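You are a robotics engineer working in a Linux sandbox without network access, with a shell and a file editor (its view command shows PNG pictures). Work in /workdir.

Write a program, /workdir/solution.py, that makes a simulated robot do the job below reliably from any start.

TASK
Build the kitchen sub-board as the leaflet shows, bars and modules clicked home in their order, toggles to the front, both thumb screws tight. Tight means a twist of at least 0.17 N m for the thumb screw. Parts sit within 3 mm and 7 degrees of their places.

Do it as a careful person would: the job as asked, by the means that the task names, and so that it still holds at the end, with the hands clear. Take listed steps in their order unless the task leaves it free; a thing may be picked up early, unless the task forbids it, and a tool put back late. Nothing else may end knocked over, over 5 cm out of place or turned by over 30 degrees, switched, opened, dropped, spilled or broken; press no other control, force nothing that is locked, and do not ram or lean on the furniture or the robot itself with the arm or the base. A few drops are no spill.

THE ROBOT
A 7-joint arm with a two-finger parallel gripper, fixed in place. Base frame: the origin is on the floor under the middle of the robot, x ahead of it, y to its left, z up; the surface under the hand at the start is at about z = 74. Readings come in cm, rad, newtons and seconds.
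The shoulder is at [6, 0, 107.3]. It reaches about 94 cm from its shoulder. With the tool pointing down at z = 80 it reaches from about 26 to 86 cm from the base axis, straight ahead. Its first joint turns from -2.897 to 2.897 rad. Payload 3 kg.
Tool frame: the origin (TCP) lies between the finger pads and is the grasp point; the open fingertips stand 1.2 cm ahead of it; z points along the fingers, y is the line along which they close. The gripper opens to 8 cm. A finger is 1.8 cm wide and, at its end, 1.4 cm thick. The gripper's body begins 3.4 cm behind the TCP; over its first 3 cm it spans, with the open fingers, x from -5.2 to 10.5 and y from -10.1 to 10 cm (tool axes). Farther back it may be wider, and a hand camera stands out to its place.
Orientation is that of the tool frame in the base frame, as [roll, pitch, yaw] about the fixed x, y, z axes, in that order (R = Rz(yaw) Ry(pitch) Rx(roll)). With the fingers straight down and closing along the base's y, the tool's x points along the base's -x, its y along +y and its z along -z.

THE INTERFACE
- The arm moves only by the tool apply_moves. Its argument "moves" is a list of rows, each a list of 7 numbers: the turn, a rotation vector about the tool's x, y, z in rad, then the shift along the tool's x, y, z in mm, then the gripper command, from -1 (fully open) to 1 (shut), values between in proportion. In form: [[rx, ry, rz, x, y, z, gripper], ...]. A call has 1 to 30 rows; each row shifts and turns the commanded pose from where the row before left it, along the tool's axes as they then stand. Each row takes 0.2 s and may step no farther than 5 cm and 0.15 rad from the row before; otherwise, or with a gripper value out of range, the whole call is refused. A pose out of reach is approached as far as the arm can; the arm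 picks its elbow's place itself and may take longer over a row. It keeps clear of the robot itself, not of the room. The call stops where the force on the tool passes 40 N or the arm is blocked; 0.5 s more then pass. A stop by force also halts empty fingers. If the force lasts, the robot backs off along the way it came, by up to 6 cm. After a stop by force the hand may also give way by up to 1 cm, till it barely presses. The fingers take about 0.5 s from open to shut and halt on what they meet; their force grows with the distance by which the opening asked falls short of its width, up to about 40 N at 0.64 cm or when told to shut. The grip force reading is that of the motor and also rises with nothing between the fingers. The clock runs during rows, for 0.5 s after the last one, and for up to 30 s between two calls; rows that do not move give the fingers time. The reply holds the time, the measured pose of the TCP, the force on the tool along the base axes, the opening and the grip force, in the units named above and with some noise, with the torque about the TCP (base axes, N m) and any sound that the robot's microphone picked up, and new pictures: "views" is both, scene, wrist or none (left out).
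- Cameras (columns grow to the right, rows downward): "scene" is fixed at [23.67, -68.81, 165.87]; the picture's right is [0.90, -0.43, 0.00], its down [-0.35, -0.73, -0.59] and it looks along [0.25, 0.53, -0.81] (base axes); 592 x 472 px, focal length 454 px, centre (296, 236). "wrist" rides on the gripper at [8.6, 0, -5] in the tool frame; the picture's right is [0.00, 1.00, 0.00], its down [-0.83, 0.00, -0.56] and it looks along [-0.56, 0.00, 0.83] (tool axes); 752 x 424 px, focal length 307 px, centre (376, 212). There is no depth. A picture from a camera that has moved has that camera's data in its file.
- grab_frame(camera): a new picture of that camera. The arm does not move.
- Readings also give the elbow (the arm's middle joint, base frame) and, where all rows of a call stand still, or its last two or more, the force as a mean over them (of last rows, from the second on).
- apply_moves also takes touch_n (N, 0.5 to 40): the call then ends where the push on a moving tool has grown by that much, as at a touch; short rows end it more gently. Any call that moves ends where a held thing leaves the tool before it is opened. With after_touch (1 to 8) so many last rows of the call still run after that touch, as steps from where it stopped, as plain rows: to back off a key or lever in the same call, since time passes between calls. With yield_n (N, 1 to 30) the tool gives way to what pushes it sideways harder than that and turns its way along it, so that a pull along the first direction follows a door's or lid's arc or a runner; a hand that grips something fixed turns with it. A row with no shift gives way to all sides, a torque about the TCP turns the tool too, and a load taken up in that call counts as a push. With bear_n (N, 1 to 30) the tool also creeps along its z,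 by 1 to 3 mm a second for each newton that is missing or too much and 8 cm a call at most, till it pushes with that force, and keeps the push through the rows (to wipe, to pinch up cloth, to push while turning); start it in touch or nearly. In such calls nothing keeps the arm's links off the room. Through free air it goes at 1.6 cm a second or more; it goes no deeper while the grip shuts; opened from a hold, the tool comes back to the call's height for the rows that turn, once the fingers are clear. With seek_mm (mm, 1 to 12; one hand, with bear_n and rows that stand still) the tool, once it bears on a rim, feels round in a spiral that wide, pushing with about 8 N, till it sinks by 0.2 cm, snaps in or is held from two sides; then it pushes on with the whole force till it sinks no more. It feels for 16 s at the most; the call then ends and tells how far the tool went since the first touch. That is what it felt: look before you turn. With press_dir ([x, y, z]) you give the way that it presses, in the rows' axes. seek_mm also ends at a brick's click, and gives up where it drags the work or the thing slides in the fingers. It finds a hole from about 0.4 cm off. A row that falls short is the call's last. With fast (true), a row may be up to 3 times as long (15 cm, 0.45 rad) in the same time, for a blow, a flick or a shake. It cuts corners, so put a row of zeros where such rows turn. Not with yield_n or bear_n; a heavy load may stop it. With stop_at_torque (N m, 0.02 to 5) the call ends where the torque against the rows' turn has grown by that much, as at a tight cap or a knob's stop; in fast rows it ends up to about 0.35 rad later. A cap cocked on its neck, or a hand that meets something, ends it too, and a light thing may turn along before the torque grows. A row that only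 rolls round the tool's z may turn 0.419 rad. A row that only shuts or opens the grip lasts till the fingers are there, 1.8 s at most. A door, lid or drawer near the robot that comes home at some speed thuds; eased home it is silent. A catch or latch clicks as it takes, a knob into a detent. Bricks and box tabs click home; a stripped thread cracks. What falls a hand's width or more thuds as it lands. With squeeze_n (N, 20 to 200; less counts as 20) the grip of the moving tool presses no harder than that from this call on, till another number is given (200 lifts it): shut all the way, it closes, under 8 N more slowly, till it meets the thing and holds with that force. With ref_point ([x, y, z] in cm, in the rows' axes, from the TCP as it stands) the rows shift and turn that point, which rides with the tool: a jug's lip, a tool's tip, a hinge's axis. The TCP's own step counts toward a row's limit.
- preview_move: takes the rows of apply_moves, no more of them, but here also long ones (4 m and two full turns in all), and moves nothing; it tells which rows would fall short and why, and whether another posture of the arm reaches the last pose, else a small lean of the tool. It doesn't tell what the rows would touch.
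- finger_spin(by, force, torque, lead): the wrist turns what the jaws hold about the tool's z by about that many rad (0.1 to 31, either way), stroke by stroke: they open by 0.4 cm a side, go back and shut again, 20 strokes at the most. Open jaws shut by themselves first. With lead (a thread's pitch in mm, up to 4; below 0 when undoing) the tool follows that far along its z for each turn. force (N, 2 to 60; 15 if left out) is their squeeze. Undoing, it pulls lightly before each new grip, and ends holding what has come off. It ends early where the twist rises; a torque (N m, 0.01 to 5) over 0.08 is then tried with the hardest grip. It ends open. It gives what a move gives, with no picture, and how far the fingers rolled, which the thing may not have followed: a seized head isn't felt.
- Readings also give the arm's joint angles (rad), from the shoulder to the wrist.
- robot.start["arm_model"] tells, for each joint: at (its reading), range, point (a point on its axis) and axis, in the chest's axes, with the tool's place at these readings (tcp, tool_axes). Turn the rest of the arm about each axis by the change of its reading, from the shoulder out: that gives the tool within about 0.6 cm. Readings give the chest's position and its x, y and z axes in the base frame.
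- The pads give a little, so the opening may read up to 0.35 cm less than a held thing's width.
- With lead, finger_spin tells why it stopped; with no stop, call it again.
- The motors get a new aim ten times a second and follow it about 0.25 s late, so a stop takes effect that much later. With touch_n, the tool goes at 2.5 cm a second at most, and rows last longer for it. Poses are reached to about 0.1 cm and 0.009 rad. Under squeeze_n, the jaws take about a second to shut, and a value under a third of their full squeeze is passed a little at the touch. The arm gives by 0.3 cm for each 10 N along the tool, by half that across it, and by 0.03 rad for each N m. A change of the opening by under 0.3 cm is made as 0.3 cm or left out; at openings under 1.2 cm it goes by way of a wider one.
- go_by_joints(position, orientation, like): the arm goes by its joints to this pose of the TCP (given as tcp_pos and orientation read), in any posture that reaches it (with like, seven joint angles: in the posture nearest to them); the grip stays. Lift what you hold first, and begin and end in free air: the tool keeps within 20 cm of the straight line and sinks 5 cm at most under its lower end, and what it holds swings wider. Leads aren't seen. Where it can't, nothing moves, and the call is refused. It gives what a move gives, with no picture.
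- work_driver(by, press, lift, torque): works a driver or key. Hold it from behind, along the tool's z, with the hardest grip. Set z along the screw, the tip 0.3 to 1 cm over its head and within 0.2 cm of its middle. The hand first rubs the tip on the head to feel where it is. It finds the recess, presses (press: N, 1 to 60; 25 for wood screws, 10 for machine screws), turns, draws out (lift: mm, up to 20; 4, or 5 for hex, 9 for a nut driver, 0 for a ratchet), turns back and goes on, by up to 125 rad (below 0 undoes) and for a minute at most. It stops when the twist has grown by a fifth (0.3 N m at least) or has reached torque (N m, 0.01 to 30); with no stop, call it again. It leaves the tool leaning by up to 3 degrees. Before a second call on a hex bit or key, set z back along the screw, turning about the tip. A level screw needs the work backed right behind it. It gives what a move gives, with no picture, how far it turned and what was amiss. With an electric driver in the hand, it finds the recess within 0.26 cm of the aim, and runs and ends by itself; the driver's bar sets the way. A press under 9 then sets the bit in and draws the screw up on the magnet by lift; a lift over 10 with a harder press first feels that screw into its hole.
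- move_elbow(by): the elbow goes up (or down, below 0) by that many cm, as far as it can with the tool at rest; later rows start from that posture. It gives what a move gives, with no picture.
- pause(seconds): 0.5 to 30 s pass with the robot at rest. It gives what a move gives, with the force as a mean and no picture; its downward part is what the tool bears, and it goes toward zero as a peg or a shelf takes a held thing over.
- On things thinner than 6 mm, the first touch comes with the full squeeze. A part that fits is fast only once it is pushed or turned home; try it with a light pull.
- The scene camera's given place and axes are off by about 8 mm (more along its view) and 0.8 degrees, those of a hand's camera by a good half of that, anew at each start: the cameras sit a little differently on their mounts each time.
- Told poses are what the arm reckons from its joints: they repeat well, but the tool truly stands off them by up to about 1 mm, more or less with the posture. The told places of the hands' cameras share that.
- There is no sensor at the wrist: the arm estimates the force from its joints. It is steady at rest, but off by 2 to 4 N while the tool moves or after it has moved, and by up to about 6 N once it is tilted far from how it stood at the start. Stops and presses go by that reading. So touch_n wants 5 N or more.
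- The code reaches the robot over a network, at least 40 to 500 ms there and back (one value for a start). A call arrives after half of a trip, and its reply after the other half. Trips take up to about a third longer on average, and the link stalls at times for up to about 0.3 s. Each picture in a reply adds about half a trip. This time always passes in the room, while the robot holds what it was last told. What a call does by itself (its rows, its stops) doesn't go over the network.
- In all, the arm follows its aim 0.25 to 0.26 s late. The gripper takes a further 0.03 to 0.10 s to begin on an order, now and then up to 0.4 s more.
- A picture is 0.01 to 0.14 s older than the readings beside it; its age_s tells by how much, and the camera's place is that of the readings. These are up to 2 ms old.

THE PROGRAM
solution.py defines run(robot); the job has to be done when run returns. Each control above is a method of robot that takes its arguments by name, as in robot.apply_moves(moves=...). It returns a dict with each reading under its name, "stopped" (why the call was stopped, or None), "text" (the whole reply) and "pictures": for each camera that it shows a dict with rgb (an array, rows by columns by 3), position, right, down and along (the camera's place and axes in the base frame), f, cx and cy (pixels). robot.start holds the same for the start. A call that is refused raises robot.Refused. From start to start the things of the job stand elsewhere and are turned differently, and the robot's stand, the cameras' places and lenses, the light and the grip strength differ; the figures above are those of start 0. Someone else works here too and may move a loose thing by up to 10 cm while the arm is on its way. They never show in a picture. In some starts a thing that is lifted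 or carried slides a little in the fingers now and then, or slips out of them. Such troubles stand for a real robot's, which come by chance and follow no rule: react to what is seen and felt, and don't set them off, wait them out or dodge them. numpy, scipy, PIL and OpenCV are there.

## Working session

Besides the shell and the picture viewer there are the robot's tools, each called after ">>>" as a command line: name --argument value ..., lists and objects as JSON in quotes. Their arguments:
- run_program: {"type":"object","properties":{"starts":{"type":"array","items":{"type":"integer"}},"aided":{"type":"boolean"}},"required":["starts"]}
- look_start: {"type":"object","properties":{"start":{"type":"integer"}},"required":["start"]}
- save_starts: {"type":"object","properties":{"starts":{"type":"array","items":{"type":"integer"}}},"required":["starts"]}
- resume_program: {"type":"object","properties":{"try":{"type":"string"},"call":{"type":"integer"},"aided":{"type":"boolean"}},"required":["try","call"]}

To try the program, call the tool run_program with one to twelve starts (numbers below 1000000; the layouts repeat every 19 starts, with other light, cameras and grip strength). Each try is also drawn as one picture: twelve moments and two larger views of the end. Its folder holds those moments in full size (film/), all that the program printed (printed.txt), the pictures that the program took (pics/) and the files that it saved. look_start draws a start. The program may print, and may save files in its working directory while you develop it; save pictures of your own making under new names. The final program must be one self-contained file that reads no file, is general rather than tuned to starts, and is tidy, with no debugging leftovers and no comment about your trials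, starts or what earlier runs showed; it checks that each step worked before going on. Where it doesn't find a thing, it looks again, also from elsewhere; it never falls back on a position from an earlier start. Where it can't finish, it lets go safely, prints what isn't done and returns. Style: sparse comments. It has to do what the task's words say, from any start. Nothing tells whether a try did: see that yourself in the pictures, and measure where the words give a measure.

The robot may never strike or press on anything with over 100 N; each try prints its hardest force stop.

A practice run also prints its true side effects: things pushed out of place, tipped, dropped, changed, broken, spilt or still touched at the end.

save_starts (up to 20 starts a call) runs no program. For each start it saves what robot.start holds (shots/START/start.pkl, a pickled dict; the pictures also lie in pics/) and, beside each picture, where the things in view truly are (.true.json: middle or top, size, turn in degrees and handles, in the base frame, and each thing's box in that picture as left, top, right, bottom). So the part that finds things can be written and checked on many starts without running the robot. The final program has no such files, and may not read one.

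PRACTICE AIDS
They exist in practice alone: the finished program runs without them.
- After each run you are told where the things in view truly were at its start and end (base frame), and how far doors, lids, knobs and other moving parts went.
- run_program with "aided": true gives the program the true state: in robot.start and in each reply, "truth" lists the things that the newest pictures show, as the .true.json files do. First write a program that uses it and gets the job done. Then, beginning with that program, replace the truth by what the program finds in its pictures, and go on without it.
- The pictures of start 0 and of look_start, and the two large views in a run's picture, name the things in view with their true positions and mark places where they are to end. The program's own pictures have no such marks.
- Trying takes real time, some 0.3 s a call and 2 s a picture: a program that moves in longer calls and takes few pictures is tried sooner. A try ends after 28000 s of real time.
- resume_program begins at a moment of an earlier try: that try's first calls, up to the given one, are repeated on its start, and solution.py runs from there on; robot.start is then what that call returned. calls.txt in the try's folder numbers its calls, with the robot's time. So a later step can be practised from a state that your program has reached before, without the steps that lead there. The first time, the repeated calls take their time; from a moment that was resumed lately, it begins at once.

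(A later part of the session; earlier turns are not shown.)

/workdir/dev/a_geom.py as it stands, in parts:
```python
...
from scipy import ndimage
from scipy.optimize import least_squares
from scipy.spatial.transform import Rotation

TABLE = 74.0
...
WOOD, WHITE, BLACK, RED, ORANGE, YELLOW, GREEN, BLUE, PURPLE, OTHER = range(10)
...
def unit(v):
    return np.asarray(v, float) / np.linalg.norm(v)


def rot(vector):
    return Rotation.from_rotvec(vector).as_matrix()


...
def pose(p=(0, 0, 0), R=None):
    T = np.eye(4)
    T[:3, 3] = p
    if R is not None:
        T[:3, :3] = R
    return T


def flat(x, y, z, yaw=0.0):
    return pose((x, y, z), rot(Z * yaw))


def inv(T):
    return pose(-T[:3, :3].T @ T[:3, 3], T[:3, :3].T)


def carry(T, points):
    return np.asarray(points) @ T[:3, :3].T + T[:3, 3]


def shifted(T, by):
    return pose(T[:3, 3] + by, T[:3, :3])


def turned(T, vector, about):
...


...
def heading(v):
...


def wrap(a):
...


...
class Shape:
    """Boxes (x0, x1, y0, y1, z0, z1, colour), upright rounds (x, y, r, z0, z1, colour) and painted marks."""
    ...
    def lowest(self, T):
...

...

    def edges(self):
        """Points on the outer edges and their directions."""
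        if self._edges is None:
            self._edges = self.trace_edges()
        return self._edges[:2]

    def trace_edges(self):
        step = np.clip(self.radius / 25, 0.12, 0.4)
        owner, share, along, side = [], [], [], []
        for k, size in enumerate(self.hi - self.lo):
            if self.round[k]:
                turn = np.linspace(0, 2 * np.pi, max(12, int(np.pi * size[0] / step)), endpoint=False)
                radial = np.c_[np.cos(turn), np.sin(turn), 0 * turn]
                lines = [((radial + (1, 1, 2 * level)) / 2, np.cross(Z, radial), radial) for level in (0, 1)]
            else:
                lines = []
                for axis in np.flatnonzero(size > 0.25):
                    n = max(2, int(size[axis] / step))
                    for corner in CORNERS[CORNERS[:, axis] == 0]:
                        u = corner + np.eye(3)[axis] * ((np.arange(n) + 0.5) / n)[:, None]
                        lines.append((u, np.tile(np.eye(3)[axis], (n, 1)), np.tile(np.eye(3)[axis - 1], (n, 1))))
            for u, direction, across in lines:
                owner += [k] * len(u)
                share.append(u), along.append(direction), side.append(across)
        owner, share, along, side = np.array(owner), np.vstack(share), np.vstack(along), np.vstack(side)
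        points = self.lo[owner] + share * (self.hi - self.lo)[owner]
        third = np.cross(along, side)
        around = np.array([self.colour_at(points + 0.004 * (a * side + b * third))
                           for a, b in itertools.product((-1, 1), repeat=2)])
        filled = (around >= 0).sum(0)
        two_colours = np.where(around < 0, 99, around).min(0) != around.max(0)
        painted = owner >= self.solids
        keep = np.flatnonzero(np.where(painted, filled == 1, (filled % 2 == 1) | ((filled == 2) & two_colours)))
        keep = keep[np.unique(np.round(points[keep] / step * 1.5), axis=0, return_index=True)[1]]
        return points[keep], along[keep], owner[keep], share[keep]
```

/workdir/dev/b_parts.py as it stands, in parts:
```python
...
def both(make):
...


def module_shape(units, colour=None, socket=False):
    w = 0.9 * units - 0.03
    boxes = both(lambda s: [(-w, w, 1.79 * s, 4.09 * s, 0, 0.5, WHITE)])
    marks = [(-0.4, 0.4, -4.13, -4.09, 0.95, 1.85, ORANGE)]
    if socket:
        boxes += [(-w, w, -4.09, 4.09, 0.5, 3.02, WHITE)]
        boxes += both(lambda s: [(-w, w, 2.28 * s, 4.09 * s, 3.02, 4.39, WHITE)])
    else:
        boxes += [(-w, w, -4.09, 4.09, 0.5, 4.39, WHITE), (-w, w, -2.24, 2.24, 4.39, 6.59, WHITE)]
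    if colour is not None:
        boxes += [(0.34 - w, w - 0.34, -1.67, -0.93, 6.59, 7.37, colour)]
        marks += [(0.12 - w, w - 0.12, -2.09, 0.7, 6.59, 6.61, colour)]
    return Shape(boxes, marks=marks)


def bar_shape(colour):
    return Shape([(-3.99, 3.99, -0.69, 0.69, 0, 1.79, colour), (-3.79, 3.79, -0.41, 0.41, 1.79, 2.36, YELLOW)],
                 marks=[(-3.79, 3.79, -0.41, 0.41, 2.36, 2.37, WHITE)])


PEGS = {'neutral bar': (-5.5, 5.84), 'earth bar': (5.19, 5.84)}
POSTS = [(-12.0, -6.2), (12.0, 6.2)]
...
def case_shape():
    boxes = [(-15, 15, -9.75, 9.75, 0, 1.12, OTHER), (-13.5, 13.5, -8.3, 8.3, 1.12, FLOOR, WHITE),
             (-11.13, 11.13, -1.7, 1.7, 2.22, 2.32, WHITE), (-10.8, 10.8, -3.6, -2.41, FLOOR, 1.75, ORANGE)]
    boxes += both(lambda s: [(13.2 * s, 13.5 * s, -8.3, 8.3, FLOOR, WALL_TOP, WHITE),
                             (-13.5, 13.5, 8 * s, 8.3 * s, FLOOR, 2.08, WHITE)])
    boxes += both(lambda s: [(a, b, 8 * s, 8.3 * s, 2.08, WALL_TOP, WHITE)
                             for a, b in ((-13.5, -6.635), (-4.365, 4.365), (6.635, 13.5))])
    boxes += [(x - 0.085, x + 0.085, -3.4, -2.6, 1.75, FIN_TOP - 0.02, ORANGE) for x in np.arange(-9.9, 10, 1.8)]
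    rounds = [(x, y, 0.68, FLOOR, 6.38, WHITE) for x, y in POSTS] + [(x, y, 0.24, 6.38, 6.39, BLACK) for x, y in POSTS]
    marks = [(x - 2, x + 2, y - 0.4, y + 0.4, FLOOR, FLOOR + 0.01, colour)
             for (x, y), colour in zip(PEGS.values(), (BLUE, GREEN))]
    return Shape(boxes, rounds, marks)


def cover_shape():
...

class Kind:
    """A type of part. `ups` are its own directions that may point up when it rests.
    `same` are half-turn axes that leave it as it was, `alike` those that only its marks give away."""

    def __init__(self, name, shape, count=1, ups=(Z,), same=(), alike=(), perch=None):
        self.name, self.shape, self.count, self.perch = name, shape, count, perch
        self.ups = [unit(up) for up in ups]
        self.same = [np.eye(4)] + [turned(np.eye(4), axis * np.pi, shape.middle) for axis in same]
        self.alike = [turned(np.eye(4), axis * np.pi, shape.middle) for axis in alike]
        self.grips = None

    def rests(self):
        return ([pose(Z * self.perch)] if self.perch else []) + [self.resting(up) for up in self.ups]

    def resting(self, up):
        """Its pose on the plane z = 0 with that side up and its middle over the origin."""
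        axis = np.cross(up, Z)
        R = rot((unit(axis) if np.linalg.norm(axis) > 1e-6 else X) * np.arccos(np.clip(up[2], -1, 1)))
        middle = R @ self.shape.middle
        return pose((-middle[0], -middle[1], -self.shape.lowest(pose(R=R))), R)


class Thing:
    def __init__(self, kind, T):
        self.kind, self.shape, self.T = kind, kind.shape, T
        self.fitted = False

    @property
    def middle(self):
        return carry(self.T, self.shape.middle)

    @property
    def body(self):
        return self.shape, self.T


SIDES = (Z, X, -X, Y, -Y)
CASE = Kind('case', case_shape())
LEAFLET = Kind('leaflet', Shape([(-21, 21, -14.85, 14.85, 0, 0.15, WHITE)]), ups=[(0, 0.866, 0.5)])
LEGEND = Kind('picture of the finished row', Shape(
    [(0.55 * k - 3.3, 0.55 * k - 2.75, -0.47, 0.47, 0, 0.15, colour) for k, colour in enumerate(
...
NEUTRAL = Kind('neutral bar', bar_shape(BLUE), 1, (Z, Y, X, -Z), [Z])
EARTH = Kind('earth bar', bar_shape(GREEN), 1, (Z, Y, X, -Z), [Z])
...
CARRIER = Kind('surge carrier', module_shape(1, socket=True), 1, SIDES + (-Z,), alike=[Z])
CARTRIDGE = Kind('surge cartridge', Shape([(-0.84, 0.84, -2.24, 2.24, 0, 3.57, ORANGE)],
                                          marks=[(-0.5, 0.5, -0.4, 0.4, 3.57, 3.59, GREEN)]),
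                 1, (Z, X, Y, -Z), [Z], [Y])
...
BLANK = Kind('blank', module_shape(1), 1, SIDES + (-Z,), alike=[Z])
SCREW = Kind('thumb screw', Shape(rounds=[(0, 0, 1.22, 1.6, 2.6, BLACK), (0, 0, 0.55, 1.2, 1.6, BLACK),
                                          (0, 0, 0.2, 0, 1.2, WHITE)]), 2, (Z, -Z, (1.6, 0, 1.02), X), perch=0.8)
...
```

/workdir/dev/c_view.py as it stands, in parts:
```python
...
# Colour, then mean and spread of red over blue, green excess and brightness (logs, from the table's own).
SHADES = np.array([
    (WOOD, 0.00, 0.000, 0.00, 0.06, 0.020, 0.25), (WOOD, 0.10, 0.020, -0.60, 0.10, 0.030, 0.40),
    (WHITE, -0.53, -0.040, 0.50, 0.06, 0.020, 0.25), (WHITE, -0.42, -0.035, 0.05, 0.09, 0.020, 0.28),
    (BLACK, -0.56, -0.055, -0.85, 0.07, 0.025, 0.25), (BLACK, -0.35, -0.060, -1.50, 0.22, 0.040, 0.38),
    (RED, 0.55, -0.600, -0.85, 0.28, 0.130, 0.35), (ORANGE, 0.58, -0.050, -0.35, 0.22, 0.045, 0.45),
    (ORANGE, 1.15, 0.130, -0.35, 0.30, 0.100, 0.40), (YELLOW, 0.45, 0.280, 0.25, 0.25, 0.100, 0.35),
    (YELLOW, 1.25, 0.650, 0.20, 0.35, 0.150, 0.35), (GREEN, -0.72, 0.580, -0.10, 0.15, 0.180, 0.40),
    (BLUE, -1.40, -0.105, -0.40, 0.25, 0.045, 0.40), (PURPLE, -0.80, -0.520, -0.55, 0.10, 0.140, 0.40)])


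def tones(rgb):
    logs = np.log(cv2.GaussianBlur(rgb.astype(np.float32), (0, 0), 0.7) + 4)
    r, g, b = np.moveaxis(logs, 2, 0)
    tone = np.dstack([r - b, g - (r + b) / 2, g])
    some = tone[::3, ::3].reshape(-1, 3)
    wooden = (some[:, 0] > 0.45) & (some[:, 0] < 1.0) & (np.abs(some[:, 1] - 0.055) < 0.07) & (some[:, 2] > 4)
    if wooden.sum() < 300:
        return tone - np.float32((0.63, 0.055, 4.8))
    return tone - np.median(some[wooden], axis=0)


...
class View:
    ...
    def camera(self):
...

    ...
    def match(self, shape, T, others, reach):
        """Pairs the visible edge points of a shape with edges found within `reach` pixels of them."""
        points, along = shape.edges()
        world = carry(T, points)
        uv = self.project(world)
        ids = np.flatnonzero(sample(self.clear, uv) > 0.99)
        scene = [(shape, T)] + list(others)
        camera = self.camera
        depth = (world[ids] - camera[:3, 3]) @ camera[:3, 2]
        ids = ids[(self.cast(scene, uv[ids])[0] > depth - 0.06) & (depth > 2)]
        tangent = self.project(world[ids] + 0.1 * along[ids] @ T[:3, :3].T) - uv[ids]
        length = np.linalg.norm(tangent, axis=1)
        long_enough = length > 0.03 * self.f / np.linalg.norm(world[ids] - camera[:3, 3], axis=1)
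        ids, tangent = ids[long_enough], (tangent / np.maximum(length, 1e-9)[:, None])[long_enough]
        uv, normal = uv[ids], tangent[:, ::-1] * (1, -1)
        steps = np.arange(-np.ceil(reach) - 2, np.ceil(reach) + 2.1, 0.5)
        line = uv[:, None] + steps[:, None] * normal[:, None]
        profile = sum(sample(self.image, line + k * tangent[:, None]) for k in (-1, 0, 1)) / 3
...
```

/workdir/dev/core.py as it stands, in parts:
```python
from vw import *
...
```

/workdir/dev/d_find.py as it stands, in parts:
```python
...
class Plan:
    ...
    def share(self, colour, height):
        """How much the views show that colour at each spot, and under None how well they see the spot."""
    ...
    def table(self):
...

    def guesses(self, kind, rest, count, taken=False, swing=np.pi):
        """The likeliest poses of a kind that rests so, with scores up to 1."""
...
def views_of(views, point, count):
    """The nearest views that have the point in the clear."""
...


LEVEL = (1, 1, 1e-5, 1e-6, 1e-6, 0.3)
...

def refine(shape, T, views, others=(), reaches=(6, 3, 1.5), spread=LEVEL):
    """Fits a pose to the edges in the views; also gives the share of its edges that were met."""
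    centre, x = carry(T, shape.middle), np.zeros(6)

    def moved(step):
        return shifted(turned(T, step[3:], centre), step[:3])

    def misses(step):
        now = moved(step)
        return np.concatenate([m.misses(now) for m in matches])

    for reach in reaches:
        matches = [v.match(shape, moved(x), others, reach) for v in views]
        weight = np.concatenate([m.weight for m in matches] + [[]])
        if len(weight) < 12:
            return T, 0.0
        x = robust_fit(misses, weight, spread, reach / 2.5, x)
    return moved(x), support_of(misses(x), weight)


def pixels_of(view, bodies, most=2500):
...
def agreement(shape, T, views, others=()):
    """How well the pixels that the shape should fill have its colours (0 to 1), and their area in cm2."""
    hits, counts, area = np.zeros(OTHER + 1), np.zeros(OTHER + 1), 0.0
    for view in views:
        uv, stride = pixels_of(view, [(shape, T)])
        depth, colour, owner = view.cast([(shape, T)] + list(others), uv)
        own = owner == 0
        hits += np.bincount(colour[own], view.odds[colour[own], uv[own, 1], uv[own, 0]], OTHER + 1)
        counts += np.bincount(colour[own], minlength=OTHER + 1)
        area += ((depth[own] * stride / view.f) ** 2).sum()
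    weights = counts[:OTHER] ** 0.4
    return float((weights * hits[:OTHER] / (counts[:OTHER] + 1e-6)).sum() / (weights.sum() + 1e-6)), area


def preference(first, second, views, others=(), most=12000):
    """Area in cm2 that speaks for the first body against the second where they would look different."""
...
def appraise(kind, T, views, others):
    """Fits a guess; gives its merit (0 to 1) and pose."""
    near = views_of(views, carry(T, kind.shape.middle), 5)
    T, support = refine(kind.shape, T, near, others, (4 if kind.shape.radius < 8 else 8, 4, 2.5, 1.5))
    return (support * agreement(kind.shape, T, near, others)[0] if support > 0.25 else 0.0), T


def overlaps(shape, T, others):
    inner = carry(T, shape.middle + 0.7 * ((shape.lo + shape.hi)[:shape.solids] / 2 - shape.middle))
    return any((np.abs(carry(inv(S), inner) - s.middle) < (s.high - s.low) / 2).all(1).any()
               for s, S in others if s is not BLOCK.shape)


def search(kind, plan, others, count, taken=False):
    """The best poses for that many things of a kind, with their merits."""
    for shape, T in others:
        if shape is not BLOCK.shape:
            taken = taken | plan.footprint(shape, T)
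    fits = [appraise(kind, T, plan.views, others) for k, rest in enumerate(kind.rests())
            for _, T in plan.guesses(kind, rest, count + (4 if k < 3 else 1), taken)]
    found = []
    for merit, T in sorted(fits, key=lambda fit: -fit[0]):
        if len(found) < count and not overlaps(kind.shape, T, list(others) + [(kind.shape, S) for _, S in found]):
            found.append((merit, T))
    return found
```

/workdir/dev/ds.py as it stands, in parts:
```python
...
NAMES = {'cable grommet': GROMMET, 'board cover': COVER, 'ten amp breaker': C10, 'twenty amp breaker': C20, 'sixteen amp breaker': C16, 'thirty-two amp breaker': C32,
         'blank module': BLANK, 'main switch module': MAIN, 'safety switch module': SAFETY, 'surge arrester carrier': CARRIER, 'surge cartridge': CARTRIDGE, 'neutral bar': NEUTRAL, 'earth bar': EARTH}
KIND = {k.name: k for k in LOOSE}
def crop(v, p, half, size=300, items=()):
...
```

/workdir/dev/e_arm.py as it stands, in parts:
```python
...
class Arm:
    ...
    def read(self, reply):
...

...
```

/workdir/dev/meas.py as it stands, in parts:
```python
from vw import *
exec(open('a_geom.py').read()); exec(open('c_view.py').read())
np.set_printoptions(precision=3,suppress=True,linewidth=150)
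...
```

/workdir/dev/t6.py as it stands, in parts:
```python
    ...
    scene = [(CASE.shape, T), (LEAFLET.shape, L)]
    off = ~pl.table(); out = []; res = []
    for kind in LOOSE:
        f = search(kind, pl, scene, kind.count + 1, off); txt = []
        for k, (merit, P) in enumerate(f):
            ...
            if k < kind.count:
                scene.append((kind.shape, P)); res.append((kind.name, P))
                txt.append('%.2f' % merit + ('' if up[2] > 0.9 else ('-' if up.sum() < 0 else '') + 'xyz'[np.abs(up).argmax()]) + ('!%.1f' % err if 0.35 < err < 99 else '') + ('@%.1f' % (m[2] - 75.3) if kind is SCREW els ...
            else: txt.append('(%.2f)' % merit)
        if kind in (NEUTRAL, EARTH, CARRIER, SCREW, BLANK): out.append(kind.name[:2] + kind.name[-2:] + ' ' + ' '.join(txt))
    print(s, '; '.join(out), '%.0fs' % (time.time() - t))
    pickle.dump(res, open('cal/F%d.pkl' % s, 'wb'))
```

```bash
cd /workdir/dev; python - <<'E'
s = open('c_view.py').read()
a = s.index('SHADES = np.array(['); b = s.index('def tones')
s = s[:a] + '''SHADES = np.array([
    (WOOD, 0.00, 0.000, 0.00, 0.06, 0.020, 0.25), (WOOD, 0.10, 0.020, -0.60, 0.10, 0.030, 0.40),
    (WHITE, -0.53, -0.040, 0.50, 0.06, 0.020, 0.25), (WHITE, -0.42, -0.035, 0.05, 0.09, 0.020, 0.28),
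    (BLACK, -0.56, -0.055, -0.85, 0.07, 0.025, 0.25), (BLACK, -0.35, -0.060, -1.50, 0.22, 0.040, 0.38),
    (ORANGE, 0.58, -0.050, -0.35, 0.22, 0.045, 0.45), (ORANGE, 1.15, 0.130, -0.35, 0.30, 0.100, 0.40),
    (YELLOW, 0.42, 0.240, 0.15, 0.20, 0.080, 0.35), (YELLOW, 1.20, 0.620, 0.15, 0.35, 0.150, 0.40),
    (GREEN, -0.72, 0.580, 0.00, 0.15, 0.170, 0.35), (GREEN, -0.30, 0.530, -0.75, 0.16, 0.130, 0.35),
    (BLUE, -1.42, -0.100, -0.30, 0.24, 0.040, 0.35), (BLUE, -1.10, -0.140, -1.00, 0.18, 0.040, 0.30),
    (RED, 0.55, -0.600, -0.85, 0.28, 0.130, 0.35), (PURPLE, -0.80, -0.520, -0.55, 0.10, 0.140, 0.40)])


''' + s[b:]
s = s.replace("        points, along = shape.edges()\n", "        camera = self.camera\n        points, along = shape.edges(carry(inv(T), camera[:3, 3]))\n").replace("        scene = [(shape, T)] + list(others)\n        camera = self.camera\n", "        scene = [(shape, T)] + list(others)\n")
open('c_view.py', 'w').write(s)
s = open('a_geom.py').read()
s = s.replace('''    def edges(self):
        """Points on the outer edges and their directions."""
        if self._edges is None:
            self._edges = self.trace_edges()
        return self._edges[:2]

    def trace_edges(self):
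        step = np.clip(self.radius / 25, 0.12, 0.4)
''', '''    def edges(self, eye):
        """Points on the outer edges, and on the outlines of rounds as seen from `eye`, with their directions."""
        step = np.clip(self.radius / 25, 0.12, 0.4)
        if self._edges is None:
            self._edges = self.trace_edges(step)
        points, along = self._edges
        for lo, hi in zip(self.lo[self.round], self.hi[self.round]):
            centre, r = (lo + hi)[:2] / 2, (hi - lo)[0] / 2
            aside = np.arccos(min(1, r / np.linalg.norm(eye[:2] - centre)))
            outline = [(*(centre + r * np.array([np.cos(a), np.sin(a)])), z) for z in np.arange(lo[2] + 0.1, hi[2], step)
                       for a in heading(eye[:2] - centre) + np.array([-aside, aside])]
            if outline:
                points, along = np.vstack([points, outline]), np.vstack([along, np.tile(Z, (len(outline), 1))])
        return points, along

    def trace_edges(self, step):
''').replace("return points[keep], along[keep], owner[keep], share[keep]", "return points[keep], along[keep]").replace("from scipy.optimize import least_squares\n", "")
open('a_geom.py', 'w').write(s)
s = open('d_find.py').read()
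s = s.replace("(support * agreement(kind.shape, T, near, others)[0] if support > 0.25 else 0.0), T", "(support * agreement(kind.shape, T, near, others) if support > 0.2 else 0.0), T")
s = s.replace('''(0 to 1), and their area in cm2."""
    hits, counts, area = np.zeros(OTHER + 1), np.zeros(OTHER + 1), 0.0''', '''(0 to 1)."""
    hits, counts = np.zeros(OTHER + 1), np.zeros(OTHER + 1)''').replace("""        uv, stride = pixels_of(view, [(shape, T)])
        depth, colour, owner = view""", """        uv = pixels_of(view, [(shape, T)])[0]
        _, colour, owner = view""").replace("        area += ((depth[own] * stride / view.f) ** 2).sum()\n", "").replace("/ (weights.sum() + 1e-6)), area", "/ (weights.sum() + 1e-6))")
s = s.replace('''def overlaps(''', '''def polish(kind, fit, views, others):
    """Tries nearby poses, in case the fit has caught on the wrong edges."""
    for _ in range(3):
        merit, T = fit
        middle = carry(T, kind.shape.middle)
        level = [axis * (1, 1, 0) for axis in T[:3, :3].T if abs(axis[2]) < 0.75]
        starts = [shifted(T, axis * by) for axis in level for by in (-1.2, -0.5, 0.5, 1.2)]
        if kind.shape.radius < 3:
            starts += [turned(T, Z * by, middle) for by in np.arange(1, 10) * np.pi / 5]
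        fit = max([fit] + [appraise(kind, start, views, others) for start in starts], key=lambda f: f[0])
        if fit[0] < merit + 0.03:
            break
    return fit


def facing(kind, T, views, others):
    """Of the poses that differ only in their marks the likelier, and the area in cm2 that speaks for it."""
    if not kind.alike:
        return T, np.inf
    other = T @ kind.alike[0]
    near = views_of(views, carry(T, kind.shape.middle), 12)
    vote = preference((kind.shape, T), (kind.shape, other), near, others)
    return (T, vote) if vote > 0 else (other, -vote)


def overlaps(''')
s = s.replace("""    found = []
    for merit, T in sorted(fits, key=lambda fit: -fit[0]):
        if len(found) < count and not overlaps(kind.shape, T, list(others) + [(kind.shape, S) for _, S in found]):
            found.append((merit, T))
    return found
""", """    found = []
    for fit in sorted(fits, key=lambda f: -f[0]):
        around = list(others) + [(kind.shape, T) for _, T in found]
        if len(found) < count and not overlaps(kind.shape, fit[1], around):
            found.append(polish(kind, fit, plan.views, around) if 0 < fit[0] < 0.6 else fit)
    return found
""")
open('d_find.py', 'w').write(s)
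s = open('t6.py').read()
s = s.replace("scene.append((kind.shape, P)); res", "P, vote = facing(kind, P, vs, scene); txt += ['v%.1f' % vote] if vote < 99 else []\n                txt += ['Y%.0f' % np.degrees(wrap(heading(P[:, 0]) - np.radians(t['yaw']))) for t in d['truth'] if NAMES[t['name']] is kind and kind is BLANK and up[2] > 0.9][:1]\n                scene.append((kind.shape, P)); res").replace("(NEUTRAL, EARTH, CARRIER, SCREW, BLANK)", "(NEUTRAL, EARTH, CARRIER, SCREW, BLANK, CARTRIDGE)").replace("off = ~pl.table()", "off = ~ndimage.binary_dilation(pl.table(), iterations=8)")
open('t6.py', 'w').write(s)
E
export OMP_NUM_THREADS=1 OPENBLAS_NUM_THREADS=1
(python t6.py 0 1 2 3 4 5 6 7 8 > /tmp/a.txt & python t6.py 9 10 11 12 13 14 15 16 17 18 > /tmp/b.txt; wait); cat /tmp/a.txt /tmp/b.txt
```

```text
0 suge v0.6 0.78x (0.22); near 0.58y (0.10); eaar 0.64y (0.00); blnk v0.0 0.85x (0.31); suer v2.1 0.77x (0.29); thew 0.60@0.8 0.58@0.8 (0.22) 43s
1 suge v3.0 0.72x (0.18); near 0.37 (0.06); eaar 0.56 (0.12); blnk v0.4 Y0 0.83 (0.30); suer v1.9 0.79x (0.00); thew 0.64@0.8 0.61@0.9 (0.21) 36s
2 suge v0.2 0.69x (0.00); near 0.33 (0.30); eaar 0.46 (0.23); blnk v0.1 Y-0 0.79 (0.32); suer v2.0 0.77x (0.00); thew 0.61@0.7 0.58@0.7 (0.20) 42s
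3 suge v1.6 0.51x (0.00); near 0.33 (0.10); eaar 0.46y (0.00); blnk v0.5 0.70-x (0.29); suer v2.0 0.64x (0.00); thew 0.48@0.8 0.47@0.8 (0.19) 40s
4 suge v1.5 0.66x (0.00); near 0.55y (0.00); eaar 0.52 (0.38); blnk v0.4 Y-0 0.74 (0.40); suer v3.1 0.69x (0.00); thew 0.60@0.8 0.60@0.8 (0.16) 37s
5 suge v1.3 0.70x (0.00); near 0.36 (0.07); eaar 0.44 (0.26); blnk v0.9 0.71x (0.31); suer v0.7 0.72x (0.00); thew 0.55@0.9 0.50@0.9 (0.16) 42s
6 suge v0.1 0.70x (0.00); near 0.34 (0.00); eaar 0.48 (0.00); blnk v0.2 Y-180 0.76 (0.34); suer v1.2 0.77-x (0.00); thew 0.57@0.8 0.57@0.8 (0.16) 38s
7 suge v0.0 0.57x (0.15); near 0.55y (0.00); eaar 0.49 (0.00); blnk v1.0 0.71x (0.27); suer v2.8 0.76x (0.00); thew 0.63@0.9 0.58@0.9 (0.21) 33s
8 suge v2.3 0.61x (0.00); near 0.50y (0.00); eaar 0.46 (0.00); blnk v0.4 Y-0 0.68 (0.30); suer v0.2 0.70-x (0.00); thew 0.59@-0.0 0.49@0.8 (0.17) 39s
9 suge v0.7 0.70x (0.00); near 0.37 (0.00); eaar 0.72y (0.00); blnk v0.5 Y-0 0.80 (0.31); suer v0.9 0.72-x (0.00); thew 0.64@0.8 0.58@0.8 (0.27) 35s
10 suge v0.3 0.71x (0.25); near 0.36 (0.33); eaar 0.46 (0.17); blnk v1.0 0.72-x (0.27); suer v1.0 0.76x (0.00); thew 0.51@0.8 0.52@0.8 (0.17) 38s
11 suge v1.7 0.77x (0.00); near 0.41 (0.24); eaar 0.49 (0.09); blnk v0.1 Y-0 0.83 (0.31); suer v0.8 0.79-x (0.31); thew 0.65@0.8 0.61@0.8 (0.22) 37s
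12 suge v1.7 0.73x (0.29); near 0.58y (0.00); eaar 0.45 (0.07); blnk v0.0 Y-0 0.76 (0.32); suer v2.3 0.73x (0.11); thew 0.47@0.9 0.51x@-0.3 (0.15) 46s
13 suge v0.1 0.73x (0.31); near 0.38 (0.28); eaar 0.59y (0.00); blnk v3.3 0.80x (0.40); suer v2.5 0.76x (0.00); thew 0.62@0.8 0.58@0.8 (0.20) 35s
14 suge v0.6 0.79x (0.33); near 0.44 (0.07); eaar 0.53 (0.31); blnk v0.8 0.82x (0.36); suer v0.2 0.86x (0.00); thew 0.65@0.9 0.61@0.9 (0.27) 37s
15 suge v1.5 0.70x (0.24); near 0.38 (0.06); eaar 0.52 (0.00); blnk v2.9 0.83x (0.33); suer v0.1 0.83-x (0.00); thew 0.62-z@-0.1 0.61@0.7 (0.16) 34s
16 suge v1.7 0.64x (0.00); near 0.37 (0.38); eaar 0.58y (0.00); blnk v1.7 Y-1 0.73 (0.30); suer v3.2 0.75x (0.00); thew 0.60@0.9 0.58@0.9 (0.16) 37s
17 suge v4.5 0.81x (0.17); near 0.52y (0.00); eaar 0.49 (0.22); blnk v0.7 Y0 0.67 (0.30); suer v1.2 0.76x (0.18); thew 0.53@0.8 0.53@0.8 (0.22) 45s
18 suge v1.5 0.68x (0.00); near 0.35 (0.00); eaar 0.42 (0.00); blnk v0.2 0.62-x (0.46); suer v0.5 0.66x (0.00); thew 0.56@0.1 0.20@0.1 (0.13) 44s
```

```bash
cd /workdir/dev; python - <<'E'
s = open('b_parts.py').read()
a = s.index('class Kind:')
s = s[:a] + '''class Kind:
    """A type of part. `ups` are its own directions that may point up when it rests. `same` are turns that
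    leave it as it was, `alike` a half turn that only its marks give away. `pinches` are boxes that the
    fingers may take along an axis; `perch` is its height in a holder."""

    def __init__(self, name, shape, count=1, ups=(Z,), same=(), alike=None, pinches=(), perch=None):
        self.name, self.shape, self.count, self.pinches, self.perch = name, shape, count, pinches, perch
        self.ups = [unit(up) for up in ups]
        self.same = [np.eye(4)] + [turned(np.eye(4), turn, shape.middle) for turn in same]
        self.alike = None if alike is None else turned(np.eye(4), alike * np.pi, shape.middle)

    def resting(self, up):
        """Its pose on the plane z = 0 with that side up and its middle over the origin."""
        axis = np.cross(up, Z)
        R = rot((unit(axis) if np.linalg.norm(axis) > 1e-6 else X) * np.arccos(np.clip(up[2], -1, 1)))
        middle = R @ self.shape.middle
        return pose((-middle[0], -middle[1], -self.shape.lowest(pose(R=R))), R)

    def rests(self):
        return ([pose(Z * self.perch)] if self.perch else []) + [self.resting(up) for up in self.ups]


class Thing:
    def __init__(self, kind, T):
        self.kind, self.shape, self.T = kind, kind.shape, T
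        self.fitted = False
        self.facing_known = kind.alike is None

    @property
    def middle(self):
        return carry(self.T, self.shape.middle)

    @property
    def body(self):
        return self.shape, self.T


def module(name, units, colour=None, count=1, socket=False):
    w = 0.9 * units - 0.03
    if socket:
        pinches = both(lambda s: [(-w, w, 2.28 * s, 4.09 * s, 3.02, 4.39, 1)]) + [(-w, w, -4.09, 4.09, 0.5, 3.02, 0)]
    else:
        pinches = [(-w, w, -2.24, 2.24, 4.39, 6.59, 1), (-w, w, -2.24, 2.24, 0.5, 6.59, 0)]
    plain = colour is None
    return Kind(name, module_shape(w, colour, socket), count, (Z, X, -X, Y, -Y) + (-Z,) * plain,
                alike=Z if plain else None, pinches=pinches)


def bar(name, colour):
    brass = (-3.79, 3.79, -0.41, 0.41, 1.79, 2.36)
    shape = Shape([(-3.99, 3.99, -0.69, 0.69, 0, 1.79, colour), brass + (YELLOW,)], marks=[brass[:4] + (2.36, 2.37, WHITE)])
    pinches = [(-3.99, 3.99, -0.69, 0.69, 0, 1.79, 1), brass + (1,), brass[:4] + (0, 2.36, 2)]
    return Kind(name, shape, 1, (Z, Y, X, -Z), HALF_TURN, pinches=pinches)


def whole(x, y, z, axes):
    return [(-x, x, -y, y, 0, z, axis) for axis in axes]


HALF_TURN = [Z * np.pi]
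CASE = Kind('case', case_shape())
LEAFLET = Kind('leaflet', Shape([(-21, 21, -14.85, 14.85, 0, 0.15, WHITE)]), ups=[(0, 0.866, 0.5)])
LEGEND = Kind('picture of the finished row', Shape(
    [(0.55 * k - 3.3, 0.55 * k - 2.75, -0.47, 0.47, 0, 0.15, colour) for k, colour in enumerate(
        (RED, RED, BLACK, BLACK, ORANGE, PURPLE, YELLOW, BLUE, YELLOW, BLUE, GREEN))]), ups=LEAFLET.ups)
BLOCK = Kind('screw block', Shape([(-4.85, 4.85, -1.6, 1.6, 0, 1.98, WOOD)],
                                  [(x, 0, 0.26, 1.98, 1.99, BLACK) for x in HOLES]), same=HALF_TURN)
COVER = Kind('cover', cover_shape(), same=HALF_TURN,
             pinches=[(-2.96, 2.96, -5.85, -5.13, 2.48, 3.85, axis) for axis in (1, 0)])
GROMMET = Kind('grommet', Shape(both(lambda s: [(-1.43, 1.43, 0.2 * s, 0.49 * s, 0, 2.47, BLACK)])
                                + [(-1.09, 1.09, -0.2, 0.2, 0.38, 2.47, BLACK)]),
               4, (Z, Y), HALF_TURN, pinches=whole(1.43, 0.49, 2.47, (1, 0, 2)))
NEUTRAL, EARTH = bar('neutral bar', BLUE), bar('earth bar', GREEN)
MAIN, SAFETY = module('main switch', 2, RED), module('safety switch', 2, BLACK)
CARRIER, BLANK = module('surge carrier', 1, socket=True), module('blank module', 1)
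C32, C20 = module('32 A breaker', 1, PURPLE), module('20 A breaker', 1, YELLOW, 2)
C16, C10 = module('16 A breaker', 1, BLUE, 2), module('10 A breaker', 1, GREEN)
CARTRIDGE = Kind('surge cartridge', Shape([(-0.84, 0.84, -2.24, 2.24, 0, 3.57, ORANGE)],
                                          marks=[(-0.5, 0.5, -0.4, 0.4, 3.57, 3.59, GREEN)]),
                 1, (Z, X, Y, -Z), HALF_TURN, Y, whole(0.84, 2.24, 3.57, (1, 0)))
SCREW = Kind('thumb screw', Shape(rounds=[(0, 0, 1.22, 1.6, 2.6, BLACK), (0, 0, 0.55, 1.2, 1.6, BLACK),
                                          (0, 0, 0.2, 0, 1.2, WHITE)]),
             2, (Z, -Z, (1.6, 0, 1.02), X), [Z * k * np.pi / 6 for k in range(1, 12)],
             pinches=[(-0.4, 0.4, -1.22, 1.22, 1.6, 2.6, 1)], perch=0.8)
LOOSE = [COVER, MAIN, C32, C20, C16, C10, SAFETY, CARTRIDGE, NEUTRAL, EARTH, BLANK, CARRIER, GROMMET, SCREW]
'''
s = s.replace("""def module_shape(units, colour=None, socket=False):
    w = 0.9 * units - 0.03
""", """def module_shape(w, colour, socket):
""")
a = s.index("def bar_shape"); b = s.index("PEGS =")
s = s[:a] + s[b:]
s = s.replace("PEGS = {'neutral bar': (-5.5, 5.84), 'earth bar': (5.19, 5.84)}", "PEGS = [(-5.5, 5.84), (5.19, 5.84)]\nHOLES = (-2.8, 2.8)").replace("PEGS.values()", "PEGS")
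open('b_parts.py', 'w').write(s)
s = open('d_find.py').read()
s = s.replace("""    if not kind.alike:
        return T, np.inf
    other = T @ kind.alike[0]""", """    other = T @ kind.alike""")
s = s.replace('''def refine(shape, T, views, others=(), reaches=(6, 3, 1.5), spread=LEVEL):
    """Fits a pose to the edges in the views; also gives the share of its edges that were met."""
    centre, x = carry(T, shape.middle), np.zeros(6)

    def moved(step):
        return shifted(turned(T, step[3:], centre), step[:3])
''', '''def refine(shape, T, views, others=(), reaches=(6, 3, 1.5), spread=LEVEL, frame=None):
    """Fits a pose to the edges in the views; also gives the share of its edges that were met.
    `spread` is how far it may shift and turn in `frame` (by default level, at its middle)."""
    frame, x = pose(carry(T, shape.middle)) if frame is None else frame, np.zeros(6)
    local = inv(frame) @ T

    def moved(step):
        return frame @ pose(step[:3], rot(step[3:])) @ local
''')
s = s.replace("""            for _, T in plan.guesses(kind, rest, count + (4 if k < 3 else 1), taken)]""", """            for _, T in plan.guesses(kind, rest, count + (1 if k > 2 else 4 if kind.shape.radius > 2.5 else 8), taken)]""")
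s = s.replace("""        if len(found) < count and not overlaps(kind.shape, fit[1], around):
            found.append(polish(kind, fit, plan.views, around) if 0 < fit[0] < 0.6 else fit)
    return found
""", """        if len(found) < count and fit[0] > 0.08 and not overlaps(kind.shape, fit[1], around):
            fit = polish(kind, fit, plan.views, around) if fit[0] < 0.6 else fit
            if fit[0] > 0.28 and not overlaps(kind.shape, fit[1], around):
                found.append(fit)
    return found
""")
s += '''

def find_block(screws, views, others):
    """The wooden block, from the screws that stand in it."""
    best = None, 0.3
    for T in screws:
        for turn in np.arange(0, 2 * np.pi, 0.15):
            guess = flat(*T[:2, 3], TABLE, turn) @ pose((HOLES[0], 0, 0))
            near = views_of(views, guess[:3, 3], 5)
            best = max(best, refine(BLOCK.shape, guess, near, others, (3, 1.5)), key=lambda fit: fit[1])
    return best
'''
open('d_find.py', 'w').write(s)
s = open('t6.py').read()
s = s.replace("kind.count + 1, off", "kind.count, off").replace("P, vote = facing(kind, P, vs, scene);", "P, vote = facing(kind, P, vs, scene) if kind.alike is not None else (P, 999);").replace("if kind in (NEUTRAL, EARTH, CARRIER, SCREW, BLANK, CARTRIDGE):", "if kind in (NEUTRAL, SCREW, GROMMET) or len(f) < kind.count or '!' in ''.join(txt):")
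s = s.replace("    print(s, '; '", "    B, sup = find_block([P for n, P in res if n == 'thumb screw' and P[2, 2] > 0.9 and P[2, 3] > 74.4], vs, scene); out.append('block %.2f' % sup); res += [('screw block', B)] if B is not None else []\n    print(s, '; '")
open('t6.py', 'w').write(s)
s = open('ds.py').read().replace("KIND = {k.name: k for k in LOOSE}", "KIND = {k.name: k for k in LOOSE + [BLOCK, CASE, LEAFLET]}"); open('ds.py', 'w').write(s)
E
export OMP_NUM_THREADS=1 OPENBLAS_NUM_THREADS=1
(python t6.py 0 1 2 3 4 5 6 7 8 > /tmp/a.txt & python t6.py 9 10 11 12 13 14 15 16 17 18 > /tmp/b.txt; wait); cat /tmp/a.txt /tmp/b.txt
```

```text
0 near 0.58y; gret 0.62 0.52 0.50 0.44; thew 0.60@0.8 0.58@0.8; block 0.57 40s
1 near 0.37; gret 0.69 0.59 0.59 0.55; thew 0.64@0.8 0.61@0.9; block 0.57 36s
2 near 0.33; gret 0.58 0.49 0.45 0.44; thew 0.61@0.7 0.58@0.7; block 0.67 42s
3 near 0.33; gret 0.41 0.40 0.37 0.36; thew 0.48@0.8 0.47@0.8; block 0.56 40s
4 near 0.55y; gret 0.56 0.55 0.47 0.46; thew 0.60@0.8 0.60@0.8; block 0.57 36s
5 near 0.36; gret 0.56 0.50 0.44 0.40; thew 0.55@0.9 0.50@0.9; block 0.52 40s
6 near 0.34; gret 0.54 0.53 0.45 0.39; thew 0.57@0.8 0.57@0.8; block 0.58 37s
7 near 0.55y; gret 0.64 0.61 0.60 0.50; thew 0.63@0.9 0.58@0.9; block 0.68 34s
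8 near 0.50y; gret 0.63 0.53 0.51 0.45; thew 0.59@-0.0 0.49@0.8; block 0.59 37s
9 near 0.37; gret 0.54 0.51 0.49 0.48; thew 0.64@0.8 0.58@0.8; block 0.69 39s
10 near 0.36; gret 0.48 0.46 0.41 0.31; thew 0.51@0.8 0.52@0.8; block 0.51 38s
11 near 0.41; gret 0.59 0.58 0.56 0.53; thew 0.65@0.8 0.61@0.8; block 0.64 35s
12 near 0.58y; gret 0.54 0.40 0.38 0.36; thew 0.47@0.9 0.51x@-0.3; block 0.69 44s
13 near 0.38; gret 0.62 0.58 0.57 0.55; thew 0.62@0.8 0.58@0.8; block 0.69 33s
14 near 0.44; gret 0.56 0.55 0.54 0.51; thew 0.65@0.9 0.61@0.9; block 0.60 33s
15 near 0.38; gret 0.68 0.63 0.58 0.54; thew 0.62-z@-0.1 0.61@0.7; block 0.71 30s
16 near 0.37; gret 0.56 0.52 0.51 0.48; thew 0.60@0.9 0.58@0.9; block 0.68 35s
17 near 0.52y; gret 0.59 0.55 0.53 0.49; thew 0.53@0.8 0.53@0.8; block 0.69 40s
18 near 0.35; gret 0.45 0.43 0.41 0.34; thew 0.56@0.1 0.47-z@0.1; block 0.30 39s
```

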